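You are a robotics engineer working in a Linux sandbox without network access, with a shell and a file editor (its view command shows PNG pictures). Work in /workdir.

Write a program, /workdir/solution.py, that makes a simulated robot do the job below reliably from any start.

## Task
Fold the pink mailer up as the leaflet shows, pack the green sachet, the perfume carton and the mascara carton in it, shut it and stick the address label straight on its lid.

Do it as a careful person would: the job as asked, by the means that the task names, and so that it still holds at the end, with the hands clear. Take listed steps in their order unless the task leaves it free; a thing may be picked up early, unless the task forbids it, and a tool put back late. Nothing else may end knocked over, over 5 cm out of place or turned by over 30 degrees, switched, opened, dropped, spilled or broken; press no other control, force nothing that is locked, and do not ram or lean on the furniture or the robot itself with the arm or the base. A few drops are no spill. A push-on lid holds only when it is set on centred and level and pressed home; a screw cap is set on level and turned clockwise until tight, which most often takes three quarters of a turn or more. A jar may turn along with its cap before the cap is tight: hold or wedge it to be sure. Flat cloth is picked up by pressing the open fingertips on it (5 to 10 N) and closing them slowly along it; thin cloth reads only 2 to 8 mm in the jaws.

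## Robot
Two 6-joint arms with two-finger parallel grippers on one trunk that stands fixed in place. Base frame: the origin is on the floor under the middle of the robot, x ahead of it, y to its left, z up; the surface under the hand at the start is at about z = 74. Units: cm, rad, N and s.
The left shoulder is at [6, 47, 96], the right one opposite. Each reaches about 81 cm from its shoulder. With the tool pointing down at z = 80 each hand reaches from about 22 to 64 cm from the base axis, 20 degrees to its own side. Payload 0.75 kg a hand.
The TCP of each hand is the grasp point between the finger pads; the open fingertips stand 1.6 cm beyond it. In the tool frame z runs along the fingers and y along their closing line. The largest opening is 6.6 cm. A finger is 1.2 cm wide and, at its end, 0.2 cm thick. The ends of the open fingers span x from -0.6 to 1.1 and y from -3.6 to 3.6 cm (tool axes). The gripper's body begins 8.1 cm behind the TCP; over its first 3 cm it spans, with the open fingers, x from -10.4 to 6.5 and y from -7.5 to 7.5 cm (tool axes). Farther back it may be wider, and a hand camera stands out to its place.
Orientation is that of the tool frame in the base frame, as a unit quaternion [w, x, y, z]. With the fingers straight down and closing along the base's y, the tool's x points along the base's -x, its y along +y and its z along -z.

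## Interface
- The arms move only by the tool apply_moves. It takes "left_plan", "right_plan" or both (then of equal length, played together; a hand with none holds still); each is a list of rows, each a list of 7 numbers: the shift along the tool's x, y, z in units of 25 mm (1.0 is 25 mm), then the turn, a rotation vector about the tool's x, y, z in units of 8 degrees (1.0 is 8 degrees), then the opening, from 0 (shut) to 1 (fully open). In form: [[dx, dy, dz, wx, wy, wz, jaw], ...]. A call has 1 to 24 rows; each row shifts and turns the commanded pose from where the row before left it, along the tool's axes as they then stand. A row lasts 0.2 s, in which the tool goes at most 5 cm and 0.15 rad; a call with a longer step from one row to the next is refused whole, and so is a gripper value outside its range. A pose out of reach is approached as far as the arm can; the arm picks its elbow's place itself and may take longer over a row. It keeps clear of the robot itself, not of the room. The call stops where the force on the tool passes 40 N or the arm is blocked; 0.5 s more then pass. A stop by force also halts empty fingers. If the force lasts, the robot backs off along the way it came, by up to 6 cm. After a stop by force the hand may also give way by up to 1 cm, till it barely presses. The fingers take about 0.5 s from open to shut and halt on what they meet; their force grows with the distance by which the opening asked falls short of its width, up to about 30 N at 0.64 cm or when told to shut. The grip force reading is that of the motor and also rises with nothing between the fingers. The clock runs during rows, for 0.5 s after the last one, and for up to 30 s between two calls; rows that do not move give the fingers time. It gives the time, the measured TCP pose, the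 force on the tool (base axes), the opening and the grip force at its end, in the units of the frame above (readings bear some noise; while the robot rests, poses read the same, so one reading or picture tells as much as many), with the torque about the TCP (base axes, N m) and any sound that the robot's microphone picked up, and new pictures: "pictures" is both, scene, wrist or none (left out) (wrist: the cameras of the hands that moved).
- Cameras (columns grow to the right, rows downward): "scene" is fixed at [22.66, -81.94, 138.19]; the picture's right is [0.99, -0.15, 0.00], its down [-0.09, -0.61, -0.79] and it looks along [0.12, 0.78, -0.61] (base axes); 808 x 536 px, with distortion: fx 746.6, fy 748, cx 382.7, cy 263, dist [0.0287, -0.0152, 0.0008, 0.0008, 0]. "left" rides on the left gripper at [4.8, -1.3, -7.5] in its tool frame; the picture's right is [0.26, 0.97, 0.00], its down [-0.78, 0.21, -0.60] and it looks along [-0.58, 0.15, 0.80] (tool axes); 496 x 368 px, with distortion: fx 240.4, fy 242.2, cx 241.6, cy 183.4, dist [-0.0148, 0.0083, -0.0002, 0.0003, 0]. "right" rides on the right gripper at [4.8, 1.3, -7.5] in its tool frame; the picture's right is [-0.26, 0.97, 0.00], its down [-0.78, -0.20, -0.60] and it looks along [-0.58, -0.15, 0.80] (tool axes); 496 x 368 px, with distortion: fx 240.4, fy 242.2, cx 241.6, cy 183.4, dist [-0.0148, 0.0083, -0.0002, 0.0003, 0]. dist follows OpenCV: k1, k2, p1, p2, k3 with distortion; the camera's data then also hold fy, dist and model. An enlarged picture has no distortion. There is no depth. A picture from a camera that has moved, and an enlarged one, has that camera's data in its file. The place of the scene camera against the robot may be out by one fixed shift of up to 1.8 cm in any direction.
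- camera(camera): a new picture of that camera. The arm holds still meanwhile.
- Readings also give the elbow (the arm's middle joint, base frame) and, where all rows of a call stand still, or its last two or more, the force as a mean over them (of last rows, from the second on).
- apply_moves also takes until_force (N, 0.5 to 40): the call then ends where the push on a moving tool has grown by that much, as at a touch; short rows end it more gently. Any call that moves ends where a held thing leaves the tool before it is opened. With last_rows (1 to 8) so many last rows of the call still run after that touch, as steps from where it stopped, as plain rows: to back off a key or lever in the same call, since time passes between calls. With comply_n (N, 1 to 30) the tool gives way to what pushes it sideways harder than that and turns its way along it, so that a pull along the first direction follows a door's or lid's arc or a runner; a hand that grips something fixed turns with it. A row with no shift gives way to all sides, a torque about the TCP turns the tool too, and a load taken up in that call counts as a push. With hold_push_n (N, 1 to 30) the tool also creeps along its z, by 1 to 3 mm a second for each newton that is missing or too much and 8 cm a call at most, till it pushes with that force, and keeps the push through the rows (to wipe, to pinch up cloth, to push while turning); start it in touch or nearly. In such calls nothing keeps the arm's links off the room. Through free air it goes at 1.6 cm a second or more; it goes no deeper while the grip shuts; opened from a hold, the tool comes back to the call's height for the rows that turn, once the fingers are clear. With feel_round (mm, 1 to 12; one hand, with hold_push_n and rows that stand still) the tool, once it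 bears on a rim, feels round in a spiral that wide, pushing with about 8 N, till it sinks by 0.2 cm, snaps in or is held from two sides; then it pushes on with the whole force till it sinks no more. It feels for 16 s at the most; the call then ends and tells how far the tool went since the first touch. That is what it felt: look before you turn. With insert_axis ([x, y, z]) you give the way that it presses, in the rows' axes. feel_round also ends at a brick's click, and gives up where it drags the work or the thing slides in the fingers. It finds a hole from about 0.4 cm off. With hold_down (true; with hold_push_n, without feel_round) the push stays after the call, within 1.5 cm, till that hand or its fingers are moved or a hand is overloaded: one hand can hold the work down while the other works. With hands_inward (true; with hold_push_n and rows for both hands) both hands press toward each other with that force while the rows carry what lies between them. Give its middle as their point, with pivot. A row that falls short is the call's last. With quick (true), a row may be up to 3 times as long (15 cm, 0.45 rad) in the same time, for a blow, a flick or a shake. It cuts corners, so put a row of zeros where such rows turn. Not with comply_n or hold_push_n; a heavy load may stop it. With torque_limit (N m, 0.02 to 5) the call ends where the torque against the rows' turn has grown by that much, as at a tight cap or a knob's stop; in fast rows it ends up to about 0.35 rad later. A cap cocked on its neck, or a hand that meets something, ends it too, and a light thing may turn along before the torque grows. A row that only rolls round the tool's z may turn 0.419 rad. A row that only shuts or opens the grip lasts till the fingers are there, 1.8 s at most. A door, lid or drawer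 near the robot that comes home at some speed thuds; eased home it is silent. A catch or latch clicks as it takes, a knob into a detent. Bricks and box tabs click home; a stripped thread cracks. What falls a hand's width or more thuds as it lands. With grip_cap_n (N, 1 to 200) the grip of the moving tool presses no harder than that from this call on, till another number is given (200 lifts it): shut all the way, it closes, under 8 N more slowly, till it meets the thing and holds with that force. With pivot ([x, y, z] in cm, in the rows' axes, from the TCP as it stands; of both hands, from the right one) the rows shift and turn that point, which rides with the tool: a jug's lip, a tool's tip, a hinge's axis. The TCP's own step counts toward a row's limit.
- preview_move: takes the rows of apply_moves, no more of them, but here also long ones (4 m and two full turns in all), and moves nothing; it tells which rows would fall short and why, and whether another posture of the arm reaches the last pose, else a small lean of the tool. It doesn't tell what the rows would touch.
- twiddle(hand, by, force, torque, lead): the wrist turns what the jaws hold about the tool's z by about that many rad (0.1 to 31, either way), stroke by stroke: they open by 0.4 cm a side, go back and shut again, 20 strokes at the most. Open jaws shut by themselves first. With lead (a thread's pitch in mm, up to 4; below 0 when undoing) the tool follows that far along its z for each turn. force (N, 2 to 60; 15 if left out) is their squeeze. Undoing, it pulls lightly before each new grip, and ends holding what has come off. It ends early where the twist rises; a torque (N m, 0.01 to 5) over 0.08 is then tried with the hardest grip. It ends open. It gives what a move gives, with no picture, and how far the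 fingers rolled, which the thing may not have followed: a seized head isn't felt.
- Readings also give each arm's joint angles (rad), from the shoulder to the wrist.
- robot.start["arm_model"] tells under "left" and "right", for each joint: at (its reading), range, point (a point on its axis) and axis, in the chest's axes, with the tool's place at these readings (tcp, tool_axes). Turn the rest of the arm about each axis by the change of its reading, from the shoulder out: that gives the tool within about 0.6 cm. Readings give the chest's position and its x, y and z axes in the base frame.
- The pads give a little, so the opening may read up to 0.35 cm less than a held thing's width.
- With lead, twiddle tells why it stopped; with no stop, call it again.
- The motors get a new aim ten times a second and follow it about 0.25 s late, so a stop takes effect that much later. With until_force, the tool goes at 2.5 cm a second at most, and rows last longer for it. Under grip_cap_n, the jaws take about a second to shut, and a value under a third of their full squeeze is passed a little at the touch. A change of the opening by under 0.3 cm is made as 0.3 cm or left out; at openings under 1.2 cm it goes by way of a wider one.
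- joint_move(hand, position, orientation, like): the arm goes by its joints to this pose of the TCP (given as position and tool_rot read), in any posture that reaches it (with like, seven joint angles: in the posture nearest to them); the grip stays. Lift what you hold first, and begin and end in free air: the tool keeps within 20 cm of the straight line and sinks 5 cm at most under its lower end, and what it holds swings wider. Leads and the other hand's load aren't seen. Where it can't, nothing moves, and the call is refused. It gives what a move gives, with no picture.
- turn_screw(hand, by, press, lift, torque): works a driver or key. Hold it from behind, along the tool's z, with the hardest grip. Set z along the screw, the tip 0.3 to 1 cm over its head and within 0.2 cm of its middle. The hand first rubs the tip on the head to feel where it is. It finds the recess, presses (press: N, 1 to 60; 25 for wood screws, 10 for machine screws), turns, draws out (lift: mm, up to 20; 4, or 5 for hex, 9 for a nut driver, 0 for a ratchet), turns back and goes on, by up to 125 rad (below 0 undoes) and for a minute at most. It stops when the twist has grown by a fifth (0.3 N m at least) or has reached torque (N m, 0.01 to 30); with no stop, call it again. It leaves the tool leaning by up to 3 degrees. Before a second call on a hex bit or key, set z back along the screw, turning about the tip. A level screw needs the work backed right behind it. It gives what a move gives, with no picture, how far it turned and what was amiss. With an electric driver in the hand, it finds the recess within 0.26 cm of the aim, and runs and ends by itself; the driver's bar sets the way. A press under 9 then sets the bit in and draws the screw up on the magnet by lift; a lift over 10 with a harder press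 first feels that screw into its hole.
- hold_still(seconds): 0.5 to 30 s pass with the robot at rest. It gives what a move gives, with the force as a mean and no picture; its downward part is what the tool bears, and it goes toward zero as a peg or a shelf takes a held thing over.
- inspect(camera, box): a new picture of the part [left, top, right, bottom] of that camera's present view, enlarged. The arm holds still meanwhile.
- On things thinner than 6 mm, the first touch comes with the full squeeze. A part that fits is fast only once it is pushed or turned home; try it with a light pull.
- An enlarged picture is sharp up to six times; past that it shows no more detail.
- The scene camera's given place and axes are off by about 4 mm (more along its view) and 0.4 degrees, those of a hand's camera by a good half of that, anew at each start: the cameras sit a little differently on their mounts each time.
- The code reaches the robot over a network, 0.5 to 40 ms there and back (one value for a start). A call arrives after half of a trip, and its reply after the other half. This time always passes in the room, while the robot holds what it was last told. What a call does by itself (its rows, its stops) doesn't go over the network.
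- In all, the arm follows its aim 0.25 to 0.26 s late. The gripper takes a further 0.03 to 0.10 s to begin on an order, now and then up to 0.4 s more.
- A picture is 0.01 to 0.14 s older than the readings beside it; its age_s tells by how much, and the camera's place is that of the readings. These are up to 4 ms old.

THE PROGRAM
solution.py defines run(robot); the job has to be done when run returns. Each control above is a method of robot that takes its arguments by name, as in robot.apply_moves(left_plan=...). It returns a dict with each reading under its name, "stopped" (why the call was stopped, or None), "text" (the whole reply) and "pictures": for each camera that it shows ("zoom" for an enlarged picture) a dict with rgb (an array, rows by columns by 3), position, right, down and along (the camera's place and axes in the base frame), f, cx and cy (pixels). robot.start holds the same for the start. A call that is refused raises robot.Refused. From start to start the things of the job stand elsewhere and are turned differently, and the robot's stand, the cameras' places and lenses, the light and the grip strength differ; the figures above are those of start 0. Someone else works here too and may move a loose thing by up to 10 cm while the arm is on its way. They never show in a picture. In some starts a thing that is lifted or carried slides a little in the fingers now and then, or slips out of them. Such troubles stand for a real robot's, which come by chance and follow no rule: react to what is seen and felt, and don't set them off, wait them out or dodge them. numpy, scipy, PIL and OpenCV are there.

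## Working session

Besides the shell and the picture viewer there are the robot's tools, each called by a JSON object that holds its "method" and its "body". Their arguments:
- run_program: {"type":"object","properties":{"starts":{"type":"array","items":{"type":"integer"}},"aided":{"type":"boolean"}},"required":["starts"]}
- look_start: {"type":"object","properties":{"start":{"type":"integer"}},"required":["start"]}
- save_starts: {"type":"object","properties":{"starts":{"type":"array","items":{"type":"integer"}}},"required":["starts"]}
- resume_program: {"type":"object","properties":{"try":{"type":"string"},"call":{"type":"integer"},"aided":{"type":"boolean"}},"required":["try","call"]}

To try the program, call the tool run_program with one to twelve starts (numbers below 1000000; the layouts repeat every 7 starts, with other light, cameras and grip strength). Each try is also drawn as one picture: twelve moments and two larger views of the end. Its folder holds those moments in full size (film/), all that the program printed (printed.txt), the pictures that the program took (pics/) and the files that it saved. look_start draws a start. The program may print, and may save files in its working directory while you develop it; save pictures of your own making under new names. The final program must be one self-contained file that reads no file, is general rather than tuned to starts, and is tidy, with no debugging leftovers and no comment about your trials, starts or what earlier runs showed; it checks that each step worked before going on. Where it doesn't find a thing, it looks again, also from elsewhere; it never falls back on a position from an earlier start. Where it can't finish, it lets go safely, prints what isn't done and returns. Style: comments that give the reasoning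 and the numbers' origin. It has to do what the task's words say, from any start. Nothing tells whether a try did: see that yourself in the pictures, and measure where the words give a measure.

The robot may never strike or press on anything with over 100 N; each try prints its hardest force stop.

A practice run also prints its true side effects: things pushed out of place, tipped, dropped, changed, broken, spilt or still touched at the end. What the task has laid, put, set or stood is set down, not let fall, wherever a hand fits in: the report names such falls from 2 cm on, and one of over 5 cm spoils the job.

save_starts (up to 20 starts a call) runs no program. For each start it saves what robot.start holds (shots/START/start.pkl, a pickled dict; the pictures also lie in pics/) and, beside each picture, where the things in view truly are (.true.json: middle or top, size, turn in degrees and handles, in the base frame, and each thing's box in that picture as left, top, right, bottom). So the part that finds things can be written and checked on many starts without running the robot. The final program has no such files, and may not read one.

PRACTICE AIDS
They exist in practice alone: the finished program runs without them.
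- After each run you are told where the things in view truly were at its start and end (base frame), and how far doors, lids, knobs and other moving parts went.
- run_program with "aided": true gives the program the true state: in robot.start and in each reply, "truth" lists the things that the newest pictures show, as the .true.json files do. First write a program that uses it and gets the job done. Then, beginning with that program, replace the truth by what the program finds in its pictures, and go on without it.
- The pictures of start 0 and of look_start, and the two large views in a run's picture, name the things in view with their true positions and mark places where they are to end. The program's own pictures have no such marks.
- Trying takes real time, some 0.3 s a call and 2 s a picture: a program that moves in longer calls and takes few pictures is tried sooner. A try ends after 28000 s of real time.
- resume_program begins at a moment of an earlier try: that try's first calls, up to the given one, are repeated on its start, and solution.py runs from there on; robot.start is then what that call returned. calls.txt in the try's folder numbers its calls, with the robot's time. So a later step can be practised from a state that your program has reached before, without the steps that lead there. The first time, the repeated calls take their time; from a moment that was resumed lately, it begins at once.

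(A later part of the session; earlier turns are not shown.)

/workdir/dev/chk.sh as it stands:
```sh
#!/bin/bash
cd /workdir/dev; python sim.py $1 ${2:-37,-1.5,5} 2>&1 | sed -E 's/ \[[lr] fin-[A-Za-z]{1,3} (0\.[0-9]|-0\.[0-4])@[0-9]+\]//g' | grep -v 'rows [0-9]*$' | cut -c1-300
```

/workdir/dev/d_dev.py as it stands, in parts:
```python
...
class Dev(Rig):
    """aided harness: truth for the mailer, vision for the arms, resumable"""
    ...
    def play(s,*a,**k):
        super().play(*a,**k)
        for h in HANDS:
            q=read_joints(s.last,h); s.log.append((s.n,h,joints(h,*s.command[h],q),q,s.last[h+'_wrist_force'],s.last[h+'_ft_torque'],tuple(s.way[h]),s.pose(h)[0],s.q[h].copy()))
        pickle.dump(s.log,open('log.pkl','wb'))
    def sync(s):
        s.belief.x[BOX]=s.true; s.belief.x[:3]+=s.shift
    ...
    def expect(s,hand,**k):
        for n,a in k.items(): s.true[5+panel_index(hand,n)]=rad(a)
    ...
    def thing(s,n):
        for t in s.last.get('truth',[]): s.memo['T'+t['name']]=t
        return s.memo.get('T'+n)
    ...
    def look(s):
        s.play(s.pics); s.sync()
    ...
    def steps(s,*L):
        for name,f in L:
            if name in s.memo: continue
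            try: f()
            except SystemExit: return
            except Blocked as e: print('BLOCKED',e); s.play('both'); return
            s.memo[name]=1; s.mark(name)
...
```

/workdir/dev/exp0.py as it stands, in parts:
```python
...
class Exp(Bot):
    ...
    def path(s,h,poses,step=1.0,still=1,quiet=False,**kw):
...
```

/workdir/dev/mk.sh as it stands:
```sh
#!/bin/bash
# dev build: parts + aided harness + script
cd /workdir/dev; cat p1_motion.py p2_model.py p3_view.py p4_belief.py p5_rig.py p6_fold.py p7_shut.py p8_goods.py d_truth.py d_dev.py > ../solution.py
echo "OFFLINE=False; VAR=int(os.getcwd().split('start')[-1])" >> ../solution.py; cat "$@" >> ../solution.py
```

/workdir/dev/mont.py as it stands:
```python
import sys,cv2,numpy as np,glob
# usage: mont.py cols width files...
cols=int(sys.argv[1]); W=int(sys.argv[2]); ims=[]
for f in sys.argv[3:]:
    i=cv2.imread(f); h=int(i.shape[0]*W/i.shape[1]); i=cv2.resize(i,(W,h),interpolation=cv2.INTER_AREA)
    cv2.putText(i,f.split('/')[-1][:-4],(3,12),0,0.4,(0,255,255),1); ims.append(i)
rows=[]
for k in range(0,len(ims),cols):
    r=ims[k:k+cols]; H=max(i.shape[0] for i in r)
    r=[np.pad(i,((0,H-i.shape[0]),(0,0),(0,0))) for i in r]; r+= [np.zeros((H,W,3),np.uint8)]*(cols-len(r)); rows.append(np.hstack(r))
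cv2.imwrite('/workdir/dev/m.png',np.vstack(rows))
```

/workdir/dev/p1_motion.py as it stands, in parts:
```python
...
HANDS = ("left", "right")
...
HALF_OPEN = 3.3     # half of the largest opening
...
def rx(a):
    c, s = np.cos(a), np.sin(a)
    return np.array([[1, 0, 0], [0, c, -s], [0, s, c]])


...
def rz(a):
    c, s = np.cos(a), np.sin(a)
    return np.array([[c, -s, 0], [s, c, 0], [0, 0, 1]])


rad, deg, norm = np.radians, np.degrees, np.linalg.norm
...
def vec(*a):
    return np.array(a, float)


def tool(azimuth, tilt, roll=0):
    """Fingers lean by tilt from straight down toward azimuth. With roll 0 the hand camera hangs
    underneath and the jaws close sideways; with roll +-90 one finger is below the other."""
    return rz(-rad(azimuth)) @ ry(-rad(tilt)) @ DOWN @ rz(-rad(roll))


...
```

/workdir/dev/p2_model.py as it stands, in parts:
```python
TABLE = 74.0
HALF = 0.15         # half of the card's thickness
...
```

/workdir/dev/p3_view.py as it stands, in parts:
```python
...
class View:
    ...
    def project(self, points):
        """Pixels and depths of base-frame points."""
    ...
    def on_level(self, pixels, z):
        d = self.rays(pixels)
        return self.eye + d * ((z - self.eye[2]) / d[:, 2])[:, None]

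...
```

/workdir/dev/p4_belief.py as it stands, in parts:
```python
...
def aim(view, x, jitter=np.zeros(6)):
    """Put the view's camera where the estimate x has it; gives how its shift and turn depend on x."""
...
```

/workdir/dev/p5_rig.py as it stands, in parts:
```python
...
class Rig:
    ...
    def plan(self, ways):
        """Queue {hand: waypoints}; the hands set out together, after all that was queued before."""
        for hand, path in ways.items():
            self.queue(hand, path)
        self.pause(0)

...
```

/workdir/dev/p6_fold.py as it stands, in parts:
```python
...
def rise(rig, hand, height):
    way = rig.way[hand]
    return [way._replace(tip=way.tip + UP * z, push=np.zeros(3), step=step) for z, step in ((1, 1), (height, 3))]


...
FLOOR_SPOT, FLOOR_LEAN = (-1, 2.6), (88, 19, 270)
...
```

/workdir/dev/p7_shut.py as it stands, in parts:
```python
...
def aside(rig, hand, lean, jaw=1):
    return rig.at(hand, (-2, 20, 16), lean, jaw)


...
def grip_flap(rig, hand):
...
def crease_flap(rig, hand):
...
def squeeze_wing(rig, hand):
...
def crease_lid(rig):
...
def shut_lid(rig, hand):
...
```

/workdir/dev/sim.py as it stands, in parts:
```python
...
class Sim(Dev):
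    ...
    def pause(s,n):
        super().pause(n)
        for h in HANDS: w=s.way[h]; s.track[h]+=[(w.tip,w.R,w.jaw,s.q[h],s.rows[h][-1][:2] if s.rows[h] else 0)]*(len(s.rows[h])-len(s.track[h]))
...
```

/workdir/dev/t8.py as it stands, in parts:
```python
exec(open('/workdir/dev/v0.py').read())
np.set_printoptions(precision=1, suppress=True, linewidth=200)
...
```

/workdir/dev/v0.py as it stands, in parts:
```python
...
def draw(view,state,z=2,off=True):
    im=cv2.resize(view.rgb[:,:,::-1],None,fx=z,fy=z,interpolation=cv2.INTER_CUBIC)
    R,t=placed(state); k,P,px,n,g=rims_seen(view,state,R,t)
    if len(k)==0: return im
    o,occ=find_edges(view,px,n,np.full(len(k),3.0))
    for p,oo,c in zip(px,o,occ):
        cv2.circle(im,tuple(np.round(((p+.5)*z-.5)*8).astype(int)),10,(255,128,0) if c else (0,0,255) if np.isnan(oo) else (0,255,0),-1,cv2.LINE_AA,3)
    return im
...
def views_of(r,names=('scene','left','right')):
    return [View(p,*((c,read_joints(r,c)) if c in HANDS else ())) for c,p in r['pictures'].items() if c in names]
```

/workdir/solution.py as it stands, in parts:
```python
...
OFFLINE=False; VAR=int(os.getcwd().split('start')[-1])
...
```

```bash
cd /workdir/dev; cat >> p8_goods.py <<'EOF'


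SACHET_HEIGHT, SACHET_BITE, CARTON_BITE = 8.0, 1.5, 1.25
CARTON_LEAN = (-90, 13, 180)


def take(rig, top, yaw, width, bite, lean):
    """Pinch a thing across its width from above; top is the middle of its upper face."""
    frame = vec(*top), rz(yaw)

    def at(up, gap, step):
        return rig.at("right", (0, 0, up), lean, gap / (2 * HALF_OPEN), step=step, frame=frame)

    rig.plan({"right": [at(5, width + 2.6, 4), at(0.8, width + 2.6, 2), at(-bite, width + 2.6, 1.2)]})
    rig.pause(1)
    rig.play()
    rig.plan({"right": [at(-bite, 0, 1)]})
    rig.pause(4)
    rig.play(grip_cap_n=14)
    rig.plan({"right": [at(2.5 - bite, 0, 1), at(TABLE + 15 - top[2], 0, 2.5)]})
    rig.play("both", carrying=True)


def lay_sachet(rig):
    foot = vec(-0.7, -6.6, 2 * HALF)

    def at(angle, tilt, width, up=0.0, back=0.0, step=1.0):
        """The lower finger bears the sachet's upper end, which has sunk by this angle."""
        lean = tool(88, tilt, 270)
        end = foot + rx(-rad(angle)) @ vec(0, 0.3, SACHET_HEIGHT) + vec(0, back, up + 0.3 * np.sin(rad(angle)))
        tip = end + SACHET_BITE * lean[:, 2]
        return rig.at("right", (*tip[:2], max(tip[2], 0.6)), lean, width / (2 * HALF_OPEN), -1, step=step)

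    def held(*place, **options):
        return at(*place, **options)._replace(jaw=0)

    rig.plan({"right": [held(10, 10, 0.6, 8.5, 8, 3.5), held(20, 20, 0.6, 8.5, 2.5, 3), held(33, 33, 0.6, 2, 0.5, 2), held(33, 33, 0.6)]})
    rig.pause(1)
    rig.play("both", carrying=True)
    rig.plan({"right": [at(36, 33, 2.4)]})
    rig.pause(2)
    rig.plan({"right": [at(50, 30, 2.4), at(62, 26, 2.4)]})
    rig.play("both", grip_cap_n=200)
    rig.plan({"right": [at(72, 22, 2.4), at(79, 18, 2.4)]})
    rig.play("both")
    rig.plan({"right": [at(80, 15, 1.5, 0.3, 1.6, 0.5), at(80, 15, 1.5, 10, 1.6, 2.5)]})
    rig.look()


def lay_carton(rig, v, azimuth, width, under):
    def at(up, gap, down=0.0, step=1.0):
        place = 0.4, v, 2 * HALF + under + 1.7 - CARTON_BITE + up
        return rig.at("right", place, (azimuth, *CARTON_LEAN[1:]), gap / (2 * HALF_OPEN), push=(0, 0, -down), step=step)

    rig.plan({"right": [at(9, 0, step=3.5)]})
    rig.play("both", carrying=True)
    rig.plan({"right": [at(1.5, 0, step=2), at(0, 0, 2, 0.6)]})
    rig.pause(1)
    rig.play("both", carrying=True)
    rig.plan({"right": [at(0, width + 0.9)]})
    rig.pause(2)
    rig.plan({"right": [at(2, width + 0.9), at(11, width + 0.9, step=3)]})
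    rig.play(grip_cap_n=200)
    rig.look()
EOF
cat > s8.py <<'EOF'
def run(robot):
    b=Dev(robot)
    if OFFLINE:
        for h in HANDS: b.expect(h,front=88,back=86,outer=90,top=82,inner=97,front_ear=90,back_ear=90)
        b.sync(); b.plan({'left':[b.at('left',(-1,12,9),(90,0,90),.7)],'right':[b.at('right',(-3,14,11),FLOOR_LEAN,0)]}); b.play()
    G={'green sachet':((48.2,-32.6,82.4),-1),'perfume carton':((40.7,-32.4,78.1),1),'mascara carton':((33.2,-32.3,78.1),7)}
    def show():
        for n in G:
            t=b.thing(n)
            if t: o,B=b.frame(); print('   ',n,(vec(*t['centre'])+b.shift*(1,1,0)-o)@B,t['yaw'],t['tilt'],t['size'],t['foot_top_z'])
    def tk(n,*a):
        top=vec(*G[n][0])+b.shift*(1,1,0)
        b.plan({'left':[aside(b,'left',(90,30,0))],'right':rise(b,'right',3)+[b.at('right',(0,0,8),(-90,10,180),1,frame=(top,np.eye(3)))]}); b.play('both')
        take(b,top,rad(G[n][1]),*a); show()
    b.steps(('tS',lambda:tk('green sachet',.6,SACHET_BITE,(90,0,0))),('lS',lambda:(lay_sachet(b),show())),
      ('tP',lambda:tk('perfume carton',2.8,CARTON_BITE,CARTON_LEAN)),('lP',lambda:(lay_carton(b,3.1,0,2.8,0),show())),
      ('tM',lambda:tk('mascara carton',2.0,CARTON_BITE,CARTON_LEAN)),('lM',lambda:(lay_carton(b,-3,30,2,.6),show())),
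      ('gflap',lambda:grip_flap(b,'left')),('wingR',lambda:squeeze_wing(b,'right')),('flap1',lambda:crease_flap(b,'left')),
      ('wingL',lambda:squeeze_wing(b,'left')),('lid1',lambda:crease_lid(b)),('lid2',lambda:shut_lid(b,'left')))
EOF
./chk.sh s8.py 40.1,1.4,3 | head -40
```

```text
take:75 rows 8 [r fin-sachet 0.5@6]
take:78 rows 5 [r fin-sachet 0.5@0]
== tS t 15
lay_sachet:104 rows 3 [r rail-Ro 0.8@2] [r rail-Rt 0.8@2]
== lS t 26
take:75 rows 7 [r fin-cartons 0.5@6] [r fin-sachet -0.5@6]
take:78 rows 5 [r fin-cartons 0.4@0]
== tP t 35
== lP t 42
take:75 rows 8 [r fin-cartons 0.4@6]
take:78 rows 5 [r fin-cartons 0.4@0]
== tM t 51
lay_carton:122 rows 8 [r reach 0.8@7]
== lM t 59
grip_flap:19 rows 41 [r rail-Flap -0.6@12] [r cube-Flap 0.7@8] [l fin-other -0.0@10] [l reach 0.1@8] [l brkt-other 0.2@18] [l brkt-cmd -1.6@18] [l rail-other 0.2@14] [l rail-cmd -0.4@14]
grip_flap:22 rows 4 [l fin-Flap 0.0@2]
== gflap t 69
squeeze_wing:50 rows 7 [l fin-Flap 0.0@0]
squeeze_wing:54 rows 4 [l fin-Flap 0.0@0]
squeeze_wing:54 rows 4 [l fin-Flap 0.0@0]
squeeze_wing:54 rows 4 [l fin-Flap 0.0@0]
squeeze_wing:54 rows 2 [l fin-Flap 0.0@0]
squeeze_wing:58 rows 3 [l fin-Flap 0.0@0]
== wingR t 77
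crease_flap:30 rows 5 [l fin-Flap -0.8@2]
crease_flap:30 rows 8 [l fin-Flap -0.6@4]
crease_flap:30 rows 6 [l fin-Flap -0.5@4]
crease_flap:36 rows 44 [l fin-Flap -0.5@6]
== flap1 t 92
== wingL t 99
crease_lid:70 rows 4 [l fin-Lid -0.5@2] [l fin-Lw -0.6@2] [r fin-Lid -0.5@2] [r fin-Rw -0.6@2]
crease_lid:70 rows 6 [l fin-Lid -0.5@2] [l fin-Lw -0.6@4] [r fin-Lid -0.5@2] [r fin-Rw -0.6@4]
crease_lid:79 rows 4 [l fin-Lid -0.5@0] [r fin-Lid -0.7@0] [r fin-Rw -0.7@0]
== lid1 t 108
shut_lid:108 rows 41 [r fin-Lid -0.6@40] [r fin-B -0.6@40]
shut_lid:112 rows 3 [r fin-B -0.6@0] [r fin-Lid -0.6@0]
shut_lid:112 rows 2 [r fin-B -0.6@0] [r fin-Lid -0.6@0]
shut_lid:112 rows 2 [r fin-B -0.6@0] [r fin-Lid -0.6@0]
shut_lid:112 rows 2 [r fin-B -0.6@0] [r fin-Lid -0.6@0]
shut_lid:112 rows 2 [r fin-B -0.6@0] [r fin-Lid -0.6@0]
```

```bash
cd /workdir/dev; python - <<'EOF'
s=open('p8_goods.py').read()
s=s.replace('[held(10, 10, 0.6, 8.5, 8, 3.5), held(20','[held(10, 10, 0.6, 8.5, 19, 3.5), held(10, 10, 0.6, 8.5, 8, 3.5), held(20')
s=s.replace('''    def at(up, gap, down=0.0, step=1.0):
        place = 0.4, v, 2''','''    def at(up, gap, down=0.0, step=1.0, out=0.0):
        place = 0.4 - 0.1 * out, v + out, 2''')
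s=s.replace('[at(9, 0, step=3.5)]','[at(10, 0, step=3.5, out=14), at(9, 0, step=3.5)]')
s=s.replace('''    rig.play(grip_cap_n=200)
    rig.look()
''','''    rig.play(grip_cap_n=200)
    rig.plan({"right": [at(11, 6.6, step=3)]})
    rig.look()
    rig.plan({"right": [at(12, 6.6, step=4, out=17)]})
''')
open('p8_goods.py','w').write(s)
EOF
./chk.sh s8.py 40.1,1.4,3 | head -18
```

```text
take:75 rows 8 [r fin-sachet 0.5@6]
take:78 rows 5 [r fin-sachet 0.5@0]
== tS t 15
lay_sachet:104 rows 3 [r rail-Ro 0.8@2] [r rail-Rt 0.8@2]
== lS t 27
take:75 rows 7 [r fin-cartons 0.5@6] [r fin-sachet -0.5@6]
take:78 rows 5 [r fin-cartons 0.4@0]
== tP t 36
== lP t 45
take:75 rows 8 [r fin-cartons 0.4@6]
take:78 rows 5 [r fin-cartons 0.4@0]
== tM t 55
lay_carton:122 rows 8 [r reach 0.8@7]
lay_carton:124 rows 1 [r reach 0.8@0]
== lM t 64
grip_flap:19 rows 45 [l qdot 0.6@12] [l reach -0.2@12]
grip_flap:22 rows 4 [l fin-Flap 0.0@2]
== gflap t 75
```

```bash
cd /workdir/dev; ./mk.sh s8.py
```

```text
(no output)
```

{"method": "resume_program", "body": {"try": "054_start1", "call": 170, "aided": true}}

```text
start 1: the program ran to its end; ended at 549 s after 69 calls; force stops 0; side effects: green sachet was let fall 4 cm into its place; picture: runs/062_start1/film.png
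truly, at the start (base frame, cm): pink mailer middle [35.0, -4.4, 74.1], turned -60.0 degrees; green sachet middle [48.2, -32.6, 78.4], turned -91.0 degrees; pink mailer inside top [35.4, -4.2, 74.3], turned -60.0 degrees; perfume carton middle [40.7, -32.4, 77.2], turned -89.0 degrees; mascara carton middle [33.2, -32.3, 77.2], turned -83.0 degrees; address label middle [39.2, 38.8, 81.5], turned -110.0 degrees; sample block middle [40.2, -32.4, 75.2], turned -91.0 degrees; pink mailer left outer wall middle [28.8, 6.4, 74.1], turned to -0.0 degrees (shut 90.0, open 0.0); pink mailer right inner wall middle [44.7, -21.3, 74.1], turned to 0.0 degrees (shut 90.0, open 0.0); pink mailer left back ear middle [36.9, 9.9, 74.1], turned to 0.0 degrees (shut 90.0, open 0.0); pink mailer right wall top middle [43.0, -18.3, 74.1], turned to 0.0 degrees (shut 90.0, open 0.0); pink mailer back wall middle [42.7, 0.0, 74.1], turned to -0.0 degrees (shut 90.0, open 0.0); pink mailer right front ear middle [33.2, -18.7, 74.1], turned to -0.0 degrees (shut 90.0, open 0.0); pink mailer left wall top middle [27.1, 9.5, 74.1], turned to 0.0 degrees (shut 90.0, open 0.0); pink mailer right outer wall middle [41.3, -15.3, 74.1], turned to -0.0 degrees (shut 90.0, open 0.0); pink mailer left front ear middle [21.8, 1.3, 74.1], turned to -0.0 degrees (shut 90.0, open 0.0)
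truly, at the end (base frame, cm): pink mailer middle [36.0, 0.2, 74.1], turned -99.0 degrees; address label middle [39.2, 38.8, 81.5], turned -110.0 degrees; pink mailer lid middle [36.0, 0.2, 80.2], turned to 91.5 degrees (shut 90.0, open 0.0); pink mailer right wall top middle [34.6, -8.7, 80.5], turned to 82.3 degrees (shut 90.0, open 0.0); pink mailer front wall middle [30.3, 1.1, 77.3], turned to 89.3 degrees (shut 90.0, open 0.0); pink mailer tuck flap middle [30.6, 1.0, 77.2], turned to 88.1 degrees (shut 90.0, open 0.0); pink mailer right outer wall middle [34.5, -9.0, 77.3], turned to 89.6 degrees (shut 90.0, open 0.0); pink mailer right inner wall middle [34.6, -8.3, 77.4], turned to 97.0 degrees (shut 90.0, open 0.0); pink mailer left wall top middle [37.4, 9.1, 80.5], turned to 81.6 degrees (shut 90.0, open 0.0); pink mailer right front ear middle [31.4, -8.2, 77.2], turned to 89.5 degrees (shut 90.0, open 0.0); pink mailer back wall middle [41.5, -0.7, 77.3], turned to 90.9 degrees (shut 90.0, open 0.0); pink mailer left inner wall middle [37.3, 8.7, 77.5], turned to 97.6 degrees (shut 90.0, open 0.0); pink mailer left outer wall middle [37.4, 9.4, 77.3], turned to 89.6 degrees (shut 90.0, open 0.0); sample block middle [40.3, -32.4, 75.2], turned -91.0 degrees; mailer leaflet middle [80.1, -5.7, 87.3], turned -75.0 degrees; label feeder middle [43.0, 37.5, 77.7], turned -110.0 degrees
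truly, parts that move: pink mailer left outer wall turns from 90 (shut) to 0 (open) degrees: -0 at the start, -0 to 89.6 on the way, 89.6 at the end; pink mailer right inner wall turns from 90 (shut) to 0 (open) degrees: 0 at the start, 0 to 97.1 on the way, 97 at the end; pink mailer left back ear turns from 90 (shut) to 0 (open) degrees: 0 at the start, 0 to 89.5 on the way, 89.5 at the end; pink mailer right wall top turns from 90 (shut) to 0 (open) degrees: 0 at the start, 0 to 82.3 on the way, 82.3 at the end; pink mailer back wall turns from 90 (shut) to 0 (open) degrees: -0 at the start, -0 to 91.2 on the way, 90.9 at the end; pink mailer right front ear turns from 90 (shut) to 0 (open) degrees: -0 at the start, -0 to 89.5 on the way, 89.5 at the end; pink mailer left wall top turns from 90 (shut) to 0 (open) degrees: 0 at the start, 0 to 81.8 on the way, 81.6 at the end; pink mailer right outer wall turns from 90 (shut) to 0 (open) degrees: -0 at the start, -0 to 89.6 on the way, 89.6 at the end
 4 2 w5.7/0; Lw=118 | 40.8 -1.1 0.9
215 502.8 l 6.0 5.2 12.4 F -8 6 3 w4.1/0; Lw=155 | 41.0 -1.0 -0.2
216 504.2 l 5.8 4.9 12.4 F -2 6 7 w0.7/24; F?89 B?90 Flap=58 Lo?90 Lt=82 Li?98 Lfe?90 Lbe=90 Lw=172 Ro=90 Rt=82 Ri=97 Rfe?90 Rbe=90 Rw=172 | 41.2 -0.8 -1.8
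== mark wingL call 216 t 504.2
217 505.5 l 3.5 5.0 11.8 F 3 2 4 w0.7/24; r 3.7 5.1 11.5 F 3 3 3 w0.6/24; Lid=22 | 41.6 -0.7 -1.5
218 507.2 l 1.2 4.9 9.5 F -1 6 8 w0.7/24; r 1.5 5.1 9.3 F 1 4 8 w0.6/24; Lid=58 | 41.9 -0.7 -2.0 z74.3 t1
220 515.2 l 2.9 5.0 11.1 F 4 -1 1 w0.7/24; r 3.2 5.2 10.9 F 5 1 0 w0.6/24; Lid=34 | 35.4 0.2 0.0
221 516.4 l 2.3 4.9 11.4 F 3 -2 -5 w4.0/0; r 2.6 5.3 11.0 F 2 -3 -0 w4.1/0; Lid=27 Lw=134 Rw=132 | 35.9 0.1 1.0
222 517.3 l 2.1 6.2 11.2 F 3 -4 1 w5.5/0; r 2.2 6.5 10.8 F 4 -3 1 w5.5/0; Lw=104 Rw=105 | 36.3 0.2 0.3
223 518.2 l 2.0 8.3 11.3 F 4 -3 -5 w6.2/0; r 2.1 8.4 10.9 F 4 -2 -5 w6.2/0; Rw=104 | 36.3 0.2 0.3
224 519.8 l 0.1 14.2 14.3 F 4 -3 -4 w6.2/0; r 0.1 14.4 13.9 F 2 -3 -5 w6.2/0; F?89 B?90 Lid?27 Flap?58 Lo=90 Lt=82 Li=98 Lfe=90 Lbe?90 Lw=103 Ro=90 Rt=82 Ri=97 Rfe=90 Rbe?90 Rw=104 | 36.3 0.2 0.3
== mark lid1 call 224 t 519.8
225 525.1 l 0.1 0.1 16.3 F 5 -4 2 w5.6/0; r 3.2 17.0 18.3 F -1 0 -0 w0.0/18; B=91 | 36.3 0.2 0.2
226 529.2 r 6.4 2.3 3.5 F 8 -4 -5 w0.0/18;  | 36.3 0.2 -0.0
227 530.6 l -2.2 0.1 12.7 F 5 -7 0 w5.3/0; Lid=46 Flap=66 | 36.3 0.2 0.0
228 531.5 l -2.5 0.3 11.7 F 3 -6 1 w5.1/1; r 6.3 2.3 3.6 F 5 -3 -4 w0.0/18; Lid=52 Flap=82 | 36.4 0.3 -1.4
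229 532.5 l -2.2 0.5 10.9 F 0 -6 1 w4.5/1; r 6.2 2.4 3.7 F 5 0 -2 w0.0/18; Lid=55 Flap=105 | 36.6 0.4 -3.6
230 533.4 l -1.9 0.9 10.2 F -3 -2 3 w3.8/2; r 6.3 2.6 3.6 F 4 4 0 w0.0/18; Lid=60 Flap=115 | 37.1 0.5 -8.0
231 534.4 l -2.2 0.8 9.1 F -8 2 6 w3.6/2; Lid=68 | 37.3 0.5 -8.9
232 535.3 l -2.5 0.9 7.9 F -5 0 4 w3.6/2; Lid=76 | 37.4 0.5 -9.3
233 537.0 l -4.1 0.3 8.4 F 4 -6 -0 w5.5/1; r 6.3 2.3 3.7 F 1 -0 -3 w0.0/18; Lid=71 Flap=103 | 36.4 0.1 -8.9
234 537.9 l -5.1 0.4 7.7 F -4 5 5 w6.6/0; Lid=79 Flap=99 Lw=102 | 36.0 0.0 -8.9
235 538.9 l -5.3 0.5 6.3 F 2 -2 4 w6.5/0; Lid=90 Flap=89 Lw=101 | 36.0 0.1 -8.7
236 539.6 l -5.3 0.5 6.2 F -0 2 13 w6.5/0; Flap=88 | 36.0 0.2 -9.0
238 546.8 F=89 B=91 Lid=92 Flap=88 Lo=90 Lt=82 Li=98 Lfe?90 Lbe?90 Lw?101 Ro=90 Rt=82 Ri=97 Rfe?90 Rbe?90 Rw?103 | 36.0 0.2 -8.9
239 549.3 l -5.3 0.3 14.5 F 1 0 -6 w6.5/0; r 8.3 14.1 8.6 F 7 -3 -3 w0.0/18; F=89 B=91 Lid=92 Flap=88 Lo=90 Lt=82 Li=98 Lfe?90 Lbe?90 Lw?101 Ro=90 Rt=82 Ri=97 Rfe=90 Rbe?90 Rw?103 | 35.9 0.2 -8.9
== mark lid2 call 239 t 549.3
```

```bash
cd /workdir; head -60 runs/062_start1/printed.txt | cut -c1-200; ls runs/062_start1/pics | grep png | tr '\n' ' '
```

```text
resume 0.05 lockL
171 390.7 l -2.2 19.8 16.4 F 0 -0 -4 w6.6/0; r 6.5 34.4 16.3 F -8 2 -2 w6.6/0; F?89 B?88 Lo=90 Lt=82 Li=98 Lfe=90 Lbe=90 Lw=8 Ro?90 Rt?82 Ri?97 Rfe?90 Rbe?90 | 39.9 1.4 2.2
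172 392.8 r 6.4 34.4 6.9 F 1 0 2 w3.2/0;  | 39.9 1.4 2.2
173 395.3  | 39.9 1.4 2.2
174 397.2 r 6.3 34.4 15.0 F -0 -1 -4 w0.3/15; F?89 B?88 Lo=90 Lt=82 Li=98 Lfe=90 Lbe=90 Lw=8 Ro?90 Rt?82 Ri?97 Rfe?90 Rbe?90 | 39.9 1.4 2.2
    green sachet [  6.44 -34.37  12.7 ] -91.0 1 [6.0, 0.6, 8.0] [82.7, 90.7]
    perfume carton [ -1.04 -33.8    3.2 ] -89.0 0 [7.5, 2.8, 1.7] [76.4, 78.1]
    mascara carton [ -8.53 -33.34   3.2 ] -83.0 0 [9.0, 2.0, 1.7] [76.4, 78.1]
== mark tS call 174 t 397.2
175 402.7 r -0.7 -2.7 6.2 F -5 7 3 w0.3/15; B=89 | 40.1 1.4 3.1
176 403.8 r -0.6 -2.9 5.7 F -6 5 2 w0.3/15; F=89 B=89 Lo=90 Lt=82 Li=98 Lfe=90 Lbe=90 Lw?8 Ro?90 Rt=82 Ri=97 Rfe?90 Rbe?90 | 40.1 1.4 3.1
177 406.2 r -0.3 -0.9 3.1 F -5 6 2 w2.3/0; F=89 B=89 Lo=90 Lt=82 Li=98 Lfe=90 Lbe=90 Lw?8 Ro?90 Rt=82 Ri=97 Rfe=90 Rbe?90 | 40.1 1.4 3.2
178 407.5 r -0.2 -0.2 1.3 F -6 9 6 w2.4/1; F=89 B=89 Lo=90 Lt?82 Li=98 Lfe=90 Lbe?90 Lw?8 Ro=90 Rt=82 Ri=97 Rfe=90 Rbe=90 | 40.2 1.5 3.1
179 410.6 r -0.5 2.1 10.0 F -1 0 -3 w1.5/0; F=89 B=89 Lo=90 Lt=82 Li=98 Lfe=90 Lbe=90 Lw=8 Ro?90 Rt?82 Ri?97 Rfe?90 Rbe?90 | 40.3 -2.7 4.1
    green sachet [-0.76  0.16  0.6 ] 1.0 90 [6.0, 0.6, 8.0] [74.3, 74.9]
    perfume carton [ -1.52 -29.65   3.2 ] -89.0 0 [7.5, 2.8, 1.7] [76.4, 78.1]
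    mascara carton [ -9.   -29.06   3.2 ] -83.0 0 [9.0, 2.0, 1.7] [76.4, 78.1]
== mark lS call 179 t 410.6
180 414.4 l -2.1 19.8 16.4 F -4 4 0 w6.6/0; r -1.6 29.6 12.2 F 7 -3 -2 w6.6/0; F?89 B?89 Lo=90 Lt=82 Li=98 Lfe=90 Lbe=90 Lw=8 Ro?90 Rt=82 Ri?97 Rfe?90 Rbe?90 | 40.3 -2.7 4.1
181 416.3 r -1.6 29.6 2.9 F 2 0 2 w5.4/0;  | 40.3 -2.7 4.0
182 418.9  | 40.3 -2.7 4.0
183 421.0 r -1.6 29.7 15.0 F -0 -1 -4 w2.7/14; F?89 B?89 Lo=90 Lt=82 Li=98 Lfe=90 Lbe=90 Lw=8 Ro?90 Rt=82 Ri?97 Rfe?90 Rbe?90 | 40.3 -2.7 4.1
    green sachet [-0.76  0.16  0.6 ] 1.0 90 [6.0, 0.6, 8.0] [74.3, 74.9]
    perfume carton [ -1.62 -29.64  15.4 ] -89.0 0 [7.5, 2.8, 1.7] [88.5, 90.2]
    mascara carton [ -9.   -29.06   3.2 ] -83.0 0 [9.0, 2.0, 1.7] [76.4, 78.1]
== mark tP call 183 t 421.0
184 425.3 r 0.4 3.1 9.7 F -5 7 -0 w2.7/14; F=89 B=89 Lo?90 Lt?82 Li?98 Lfe?90 Lbe?90 Lw?8 Ro=90 Rt=82 Ri=97 Rfe=90 Rbe=90 | 40.3 -2.7 4.0
185 427.7 r 0.4 3.1 1.3 F -4 5 12 w2.7/14; F=89 B=89 Lo=90 Lt?82 Li=98 Lfe?90 Lbe?90 Lw?8 Ro=90 Rt=82 Ri=97 Rfe=90 Rbe=90 | 40.3 -2.7 4.0
186 429.8 r 0.4 3.2 11.5 F 1 0 -3 w3.7/0;  | 40.4 -2.6 4.0
187 430.9 F=89 B=89 Lo?90 Lt?82 Li?98 Lfe?90 Lbe?90 Lw?8 Ro=90 Rt=82 Ri=97 Rfe=90 Rbe=90 | 40.4 -2.6 4.0
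    green sachet [-0.77  0.17  0.8 ] 2.0 96 [6.0, 0.6, 8.0] [74.1, 75.6]
    perfume carton [ 0.11 -3.4   1.5 ] 5.0 13 [7.5, 2.8, 1.7] [74.3, 76.6]
    mascara carton [ -9.03 -29.17   3.2 ] -83.0 0 [9.0, 2.0, 1.7] [76.4, 78.1]
== mark lP call 187 t 430.9
188 435.7 l -2.0 19.8 16.4 F -1 0 1 w6.6/0; r -9.1 29.3 12.3 F 5 -3 -2 w6.6/0; F?89 B?89 Lo=90 Lt=82 Li=98 Lfe=90 Lbe=90 Lw=8 Ro?90 Rt=82 Ri?97 Rfe?90 Rbe?90 | 40.4 -2.6 4.0
189 437.9 r -8.8 29.1 4.0 F -8 3 32 w4.5/0;  | 40.4 -2.6 3.9
190 444.2  | 40.4 -2.6 3.9
191 446.3 r -9.0 29.2 15.1 F 0 -1 -4 w0.0/6; F?89 B?89 Lo=90 Lt=82 Li=98 Lfe?90 Lbe=90 Lw=8 Ro?90 Rt=82 Ri?97 Rfe?90 Rbe?90 | 40.4 -2.6 4.0
    green sachet [-0.77  0.17  0.8 ] 2.0 96 [6.0, 0.6, 8.0] [74.1, 75.6]
    perfume carton [ 0.11 -3.4   1.5 ] 5.0 13 [7.5, 2.8, 1.7] [74.3, 76.6]
    mascara carton [ -7.98 -28.34  15.  ] -66.0 52 [9.0, 2.0, 1.7] [86.9, 91.1]
== mark tM call 191 t 446.3
192 451.3 r 0.4 -2.7 10.2 F -6 8 0 w0.0/5; F=89 B=89 Lo=90 Lt=82 Li=98 Lfe=90 Lbe=90 Lw=8 Ro?90 Rt?82 Ri?97 Rfe?90 Rbe?90 | 40.4 -2.6 4.0
193 453.6 r 0.2 -3.4 2.1 F -2 2 9 w0.0/5; F=89 B=89 Lo=90 Lt=82 Li=98 Lfe=90 Lbe=90 Lw?8 Ro=90 Rt?82 Ri=97 Rfe?90 Rbe?90 | 40.8 -2.3 2.6
194 455.8 r 0.6 -2.8 11.9 F -0 -0 -4 w2.9/0;  | 40.4 -1.9 1.9
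195 456.9 F=89 B=89 Lo=90 Lt=82 Li=98 Lfe=90 Lbe?90 Lw=8 Ro?90 Rt=82 Ri?97 Rfe?90 Rbe?90 | 40.4 -1.9 1.9
    green sachet [-0.51  0.12  0.6 ] 3.0 90 [6.0, 0.6, 8.0] [74.3, 74.9]
    perfume carton [ 1.4  -3.13  1.6 ] 7.0 7 [7.5, 2.8, 1.7] [74.6, 76.7]
    mascara carton [-1.42  3.25  1.9 ] 50.0 88 [9.0, 2.0, 1.7] [74.6, 77.1]
== mark lM call 195 t 456.9
196 462.3 l 6.0 2.5 19.1 F 2 -1 2 w6.6/0; r -1.7 17.1 14.3 F 3 -2 0 w6.6/0;  | 40.4 -1.9 1.9
197 467.0 r -1.9 20.0 16.1 F 6 -1 -2 w6.6/0;  | 40.4 -1.9 1.9
198 468.8 l 5.9 2.6 18.6 F 7 -6 9 w0.2/24; F?89 B=90 Lo?90 Lt=82 Li?98 Lfe?90 Lbe=90 Lw=8 Ro=90 Rt=82 Ri?97 Rfe?90 Rbe?90 | 40.4 -1.9 2.0
== mark gflap call 198 t 468.8
199 470.7 r 11.1 11.9 11.9 F -7 2 3 w6.3/0;  | 40.4 -1.9 2.0
200 472.1 r 7.3 11.8 11.7 F 10 -2 -4 w6.3/0; Lid=-1 Rw=26 | 40.2 -1.8 0.2
201 473.4 r 5.7 10.1 11.8 F 7 1 -2 w6.3/0; Rw=61 | 40.0 -1.7 -0.4
202 474.7 r 5.1 7.1 12.1 F -6 4 2 w5.8/0; Rw=115 | 40.1 -1.7 -0.4
203 475.6 r 6.1 5.4 12.1 F -7 4 3 w4.1/0; Rw=156 | 40.3 -1.7 1.4
204 476.9 r 5.7 4.9 12.0 F -7 6 6 w0.6/24; F?89 B=90 Lo?90 Lt?82 Li?98 Lfe?90 Lbe?90 Lw=8 Ro=90 Rt=82 Ri=97 Rfe=90 Rbe=90 Rw=172 | 40.8 -1.6 2.4
221_left.png 221_right.png 221_scene.png 222_left.png 222_right.png 222_scene.png 225_left.png 225_right.png 225_scene.png 227_left.png 227_right.png 227_scene.png 228_left.png 228_right.png 228_scene.png 229_left.png 229_right.png 229_scene.png 230_left.png 230_right.png 230_scene.png 231_left.png 231_right.png 231_scene.png 234_left.png 234_right.png 234_scene.png 235_left.png 235_right.png 235_scene.png 236_left.png 236_right.png 236_scene.png 238_left.png 238_right.png 238_scene.png 239_left.png 239_right.png 239_scene.png 242_left.png 242_right.png 242_scene.png 243_left.png 243_right.png 243_scene.png 244_left.png 244_right.png 244_scene.png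 246_left.png 246_right.png 246_scene.png 249_left.png 249_right.png 249_scene.png 255_left.png 255_right.png 255_scene.png 261_left.png 261_right.png 261_scene.png 267_left.png 267_right.png 267_scene.png 275_left.png 275_right.png 275_scene.png 289_left.png 289_right.png 289_scene.png 290_left.png 290_right.png 290_scene.png 
```

```bash
cd /workdir/runs/062_start1/pics; python ../../../dev/mont.py 3 496 221_right.png 225_right.png 227_right.png 228_right.png 229_right.png 230_right.png 231_right.png 234_right.png 239_right.png 242_right.png 244_right.png 246_right.png
```

```text
(no output)
```

View /workdir/dev/m.png

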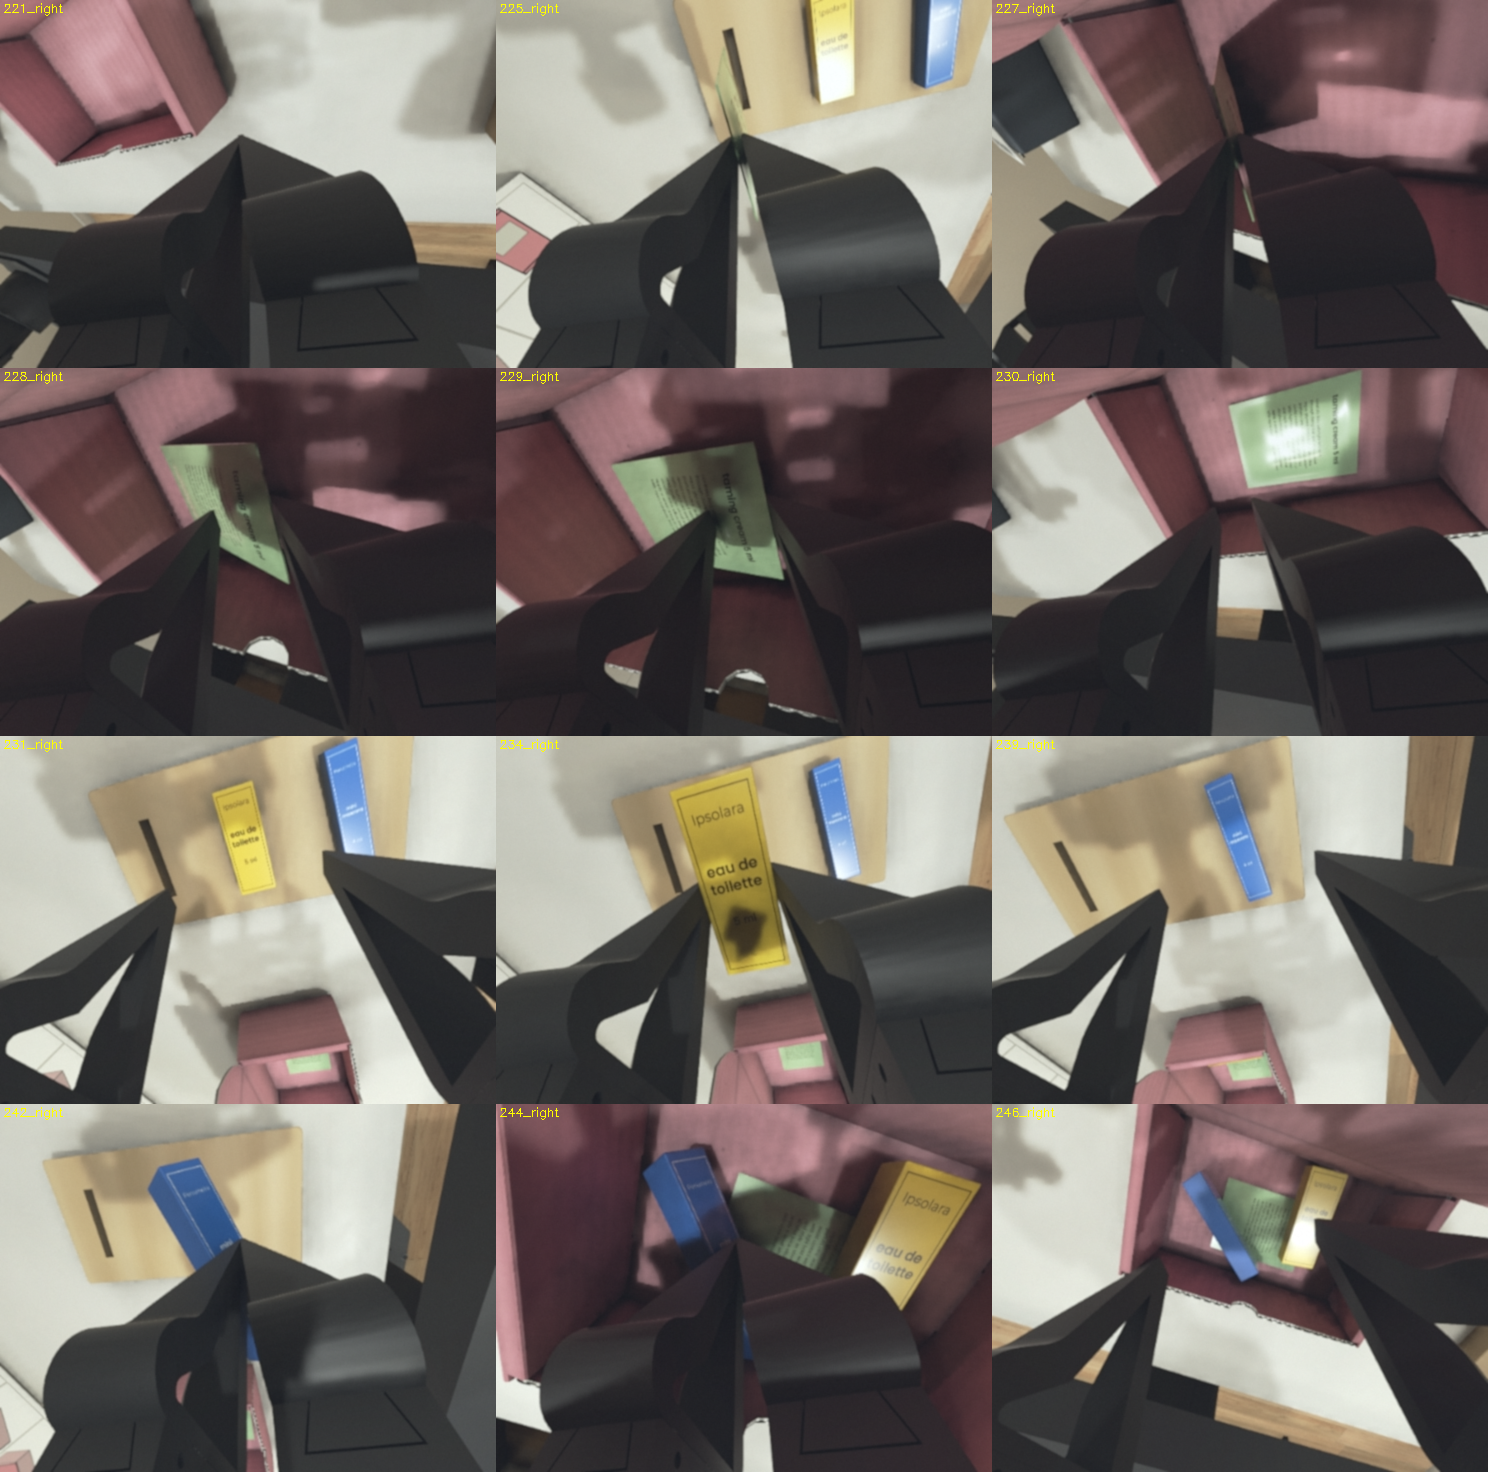

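```bash
cd /workdir/dev; cat > t15.py <<'EOF'
exec(open('v0.py').read())
for n in (171,180,188):
    r=pickle.load(open(f'/workdir/runs/062_start1/pic{n}.pkl','rb')); v=views_of(r,('right',))[0]; aim(v,r['x'])
    print(n,'shift',r['shift'])
    hsv=cv2.cvtColor(v.rgb,cv2.COLOR_RGB2HSV)
    for t in r['truth']:
        if 'carton' in t['name']:
            c=vec(*t['centre']); c[2]=78.1
            print(t['name'],t['centre'],t['yaw'],t.get('box'),v.project(c+r['shift']*(1,1,0))[0])
    for nm,m in (('blue',(hsv[...,0]>100)&(hsv[...,0]<120)&(hsv[...,1]>100)&(hsv[...,2]>100)),('yellow',(hsv[...,0]>22)&(hsv[...,0]<32)&(hsv[...,1]>150))):
        if m.sum()>200:
            P=v.on_level(np.argwhere(m)[:,::-1],78.1); print(nm,cv2.minAreaRect(P[:,:2].astype(np.float32)))
EOF
python t15.py
```

```text
171 shift [ 0.75 -0.08 -0.01]
perfume carton [40.7, -32.4, 77.2] -89.0 None [335.79  82.98]
mascara carton [33.2, -32.3, 77.2] -83.0 None [432.63  59.3 ]
blue ((34.0129508972168, -32.64228057861328), (1.8715075254440308, 8.295215606689453), 6.547515392303467)
180 shift [ 0.75 -0.08 -0.01]
perfume carton [40.7, -32.4, 77.2] -89.0 None [243.61 111.76]
mascara carton [33.2, -32.3, 77.2] -83.0 None [350.73  85.61]
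blue ((34.127235412597656, -34.456146240234375), (1.9551244974136353, 4.948397159576416), 5.552805423736572)
yellow ((41.198028564453125, -32.80044937133789), (2.523981809616089, 7.012385368347168), 1.5313408374786377)
188 shift [ 0.75 -0.08 -0.01]
perfume carton [40.7, -6.0, 75.5] 5.0 None [238.27 337.08]
mascara carton [33.2, -32.3, 77.2] -83.0 None [246.23 112.46]
blue ((33.72960662841797, -32.64384460449219), (1.8234484195709229, 8.692109107971191), 6.656891822814941)
```

```bash
cd /workdir/runs/062_start1; ls film; sed -n 186,194p calls.txt | cut -c1-250; python - <<'EOF'
import pickle
L=pickle.load(open('log.pkl','rb'))
import numpy as np
np.set_printoptions(precision=2,suppress=True,linewidth=150)
for e in L:
    if e[0] in(180,181,188,189,190) and e[1]=='right': print(e[0],e[2],e[3],e[4],e[5],e[6][0],e[7])
EOF
```

```text
00_385s.png
01_391s.png
02_406s.png
03_411s.png
04_421s.png
05_428s.png
06_446s.png
07_454s.png
08_469s.png
09_496s.png
10_547s.png
11_549s.png
186 429.8 s apply_moves
187 430.9 s apply_moves
188 435.7 s apply_moves
189 437.9 s apply_moves
190 444.2 s apply_moves
191 446.3 s apply_moves
192 451.3 s apply_moves
193 453.6 s apply_moves
194 455.8 s apply_moves
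180 [ 0.47  0.27  1.84 -0.15  1.14 -1.06] [ 0.48  0.29  1.83 -0.15  1.14 -1.06] [6.8, 3.3, -1.6] [0.09, -0.01, 0.08] [ 41.45 -32.48  86.1 ] [ 41.34 -32.44  86.16]
181 [ 0.5   0.5   1.89 -0.24  0.91 -0.96] [ 0.5   0.5   1.88 -0.23  0.92 -0.97] [1.7, 0.0, 2.2] [0.02, 0.1, 0.07] [ 41.45 -32.48  76.85] [ 41.4  -32.47  76.89]
188 [ 0.58  0.1   2.1  -0.15  1.07 -0.94] [ 0.58  0.1   2.1  -0.15  1.07 -0.95] [4.7, 2.9, -1.8] [0.11, -0.05, 0.09] [ 33.95 -32.38  86.1 ] [ 33.88 -32.51  86.33]
189 [ 0.62  0.36  2.17 -0.27  0.79 -0.89] [ 0.62  0.32  2.16 -0.27  0.81 -0.9 ] [-7.5, -3.1, 32.1] [-0.06, -0.42, -0.06] [ 33.95 -32.38  76.85] [ 34.2  -32.27  78.01]
190 [ 0.62  0.36  2.17 -0.27  0.79 -0.89] [ 0.62  0.33  2.15 -0.28  0.79 -0.89] [0.9, 0.2, 17.7] [0.08, -0.29, 0.02] [ 33.95 -32.38  76.85] [ 34.64 -32.14  77.62]
```

```bash
cd /workdir
python - <<'EOF'
import glob,pickle,os
for d in sorted(glob.glob('runs/0[2-6]*')):
    f=sorted(glob.glob(d+'/pic*.pkl'))
    if f: print(d[5:],' '.join(os.path.basename(x)[3:6] for x in f))
EOF
grep -h 'mark' runs/031_start2/printed.txt
```

```text
020_start16 001 002 006 012 017 019 020
020_start2 001 002 005
020_start9 001 002 004 009 016 017
021_start16 001 002 006
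021_start2 001 002 004
021_start23 001 002
021_start9 001 002 004
022_start2 001 002
022_start9 001 002
023_start16 001 002 006
023_start2 001 002 004 009
023_start23 001 002 006
023_start9 001 002 004 009
024_start16 001 002
024_start2 001 002 010 018 019
024_start23 001 002 013 018 020 021
024_start9 001 002 010 018 019
025_start0 001 002 004 005 006 008 009
025_start5 001 002 004 005 006 008 009
026_start0 001 002 004 005 006 008 009 011 020 022
026_start5 001 002 004 005 006 008 009 011 020 022
027_start1 001 002 004 005 006
027_start2 001 002 004 005 007 008 010 020
028_start1 001 002 004 005 006 011 012 013 018 019 028 031 033 040 042 050
028_start2 001 002 004 005 009 010 011 016 017 022 023 032 035 037 044 048 056
029_start1 001 002 004 005 006 010 011 012 017 018 027 030 032 035
029_start2 001 002 004 005 009
030_start1 028 034 039
031_start1 001 002 004 005 006 010 011 012 017 018 031 033 040 042 059 061 078 080 086 087 095 100 101 103 109 110 118 123 124
031_start2 001 002 004 005 009 010 011 016 017 022 023 027 028 041 043 050 052 069 071 088 090 096 097 105 110 111 113 119 120 126 127 133 134 142 147 148
032_start1 080 086 087
033_start1 092 102 107 108
034_start1 092 100 105 106
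035_start1 092 101 106 107
036_start1 092 101 106 107
037_start1 081 083 085 087 094 095 107 112 113
038_start1 087 092
039_start1 087 093 094 099 103 108 109
040_start1 099 100 108 113 114
041_start1 099 143
042_start1 099 105 114
043_start1 099 105 114 118 119
044_start1 099 106 111 113
045_start1 106 116
046_start1 099 108 118 123 124
047_start1 108 118 123 124
048_start1 108 113 121 127 128
049_start1 129 131 135 137
050_start1 121 130 134
051_start1 135 141 143
052_start1 121 131 133
053_start1 135 141 142 148 149 155 156 161 170 175 183 193 195
054_start1 135 141 142 147 148 157 161 170
055_start1 177 186 193 195 201 204
056_start1 173 179 185 191 199 201
057_start1 199 213 214
058_start1 001 002 004 006 008 009
059_start1 218 220 222 224 226 228
060_start1 218 220 222 224 226 228 230 232 234 236 238 240 242 243 244
061_start1 218 220 222 224 226 228 230 232 234 236 238 240 242 243 244
062_start1 171 174 176 177 178 179 180 183 184 185 187 188 191 192 193 195 198 204 210 216 224 238 239
== mark cal call 2 t 6.4
== mark square call 4 t 12.6
== mark front1 call 10 t 25.9
== mark wing call 28 t 58.1
== mark back call 41 t 93.3
== mark front call 50 t 119.5
== mark earsL call 69 t 156.6
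== mark earsR call 88 t 191.4
== mark sideL call 111 t 238.7
== mark sideR call 148 t 311.6
```

```bash
cd /workdir/dev; cat > vv.py <<'EOF'
"""montage of recorded looks with the true model drawn: vv.py run:n,n,n ..."""
exec(open('/workdir/dev/v0.py').read())
rows=[]
for a in sys.argv[1:]:
    run,ns=a.split(':')
    for n in ns.split(','):
        r=pickle.load(open(glob.glob(f'/workdir/runs/{run}/pic{int(n):03d}.pkl')[0],'rb')); st=r['true'].copy(); st[:3]+=r['shift']; ims=[]
        for v in views_of(r):
            aim(v,r['x']); im=draw(v,st,1)
            if not v.hand:
                c=v.project(vec(st[0]+3,st[1],78))[0].astype(int); c=np.clip(c,(150,111),(808-150,536-111)); im=im[c[1]-111:c[1]+111,c[0]-150:c[0]+150]
            ims.append(cv2.resize(im,(400,297),interpolation=cv2.INTER_AREA))
        row=np.hstack(ims); cv2.putText(row,f'{run} {n}',(3,12),0,.45,(0,255,255),1); rows.append(row)
cv2.imwrite('/workdir/dev/m.png',np.vstack(rows))
EOF
python vv.py 031_start2:5,9,27,41,50
```

```text
(no output)
```

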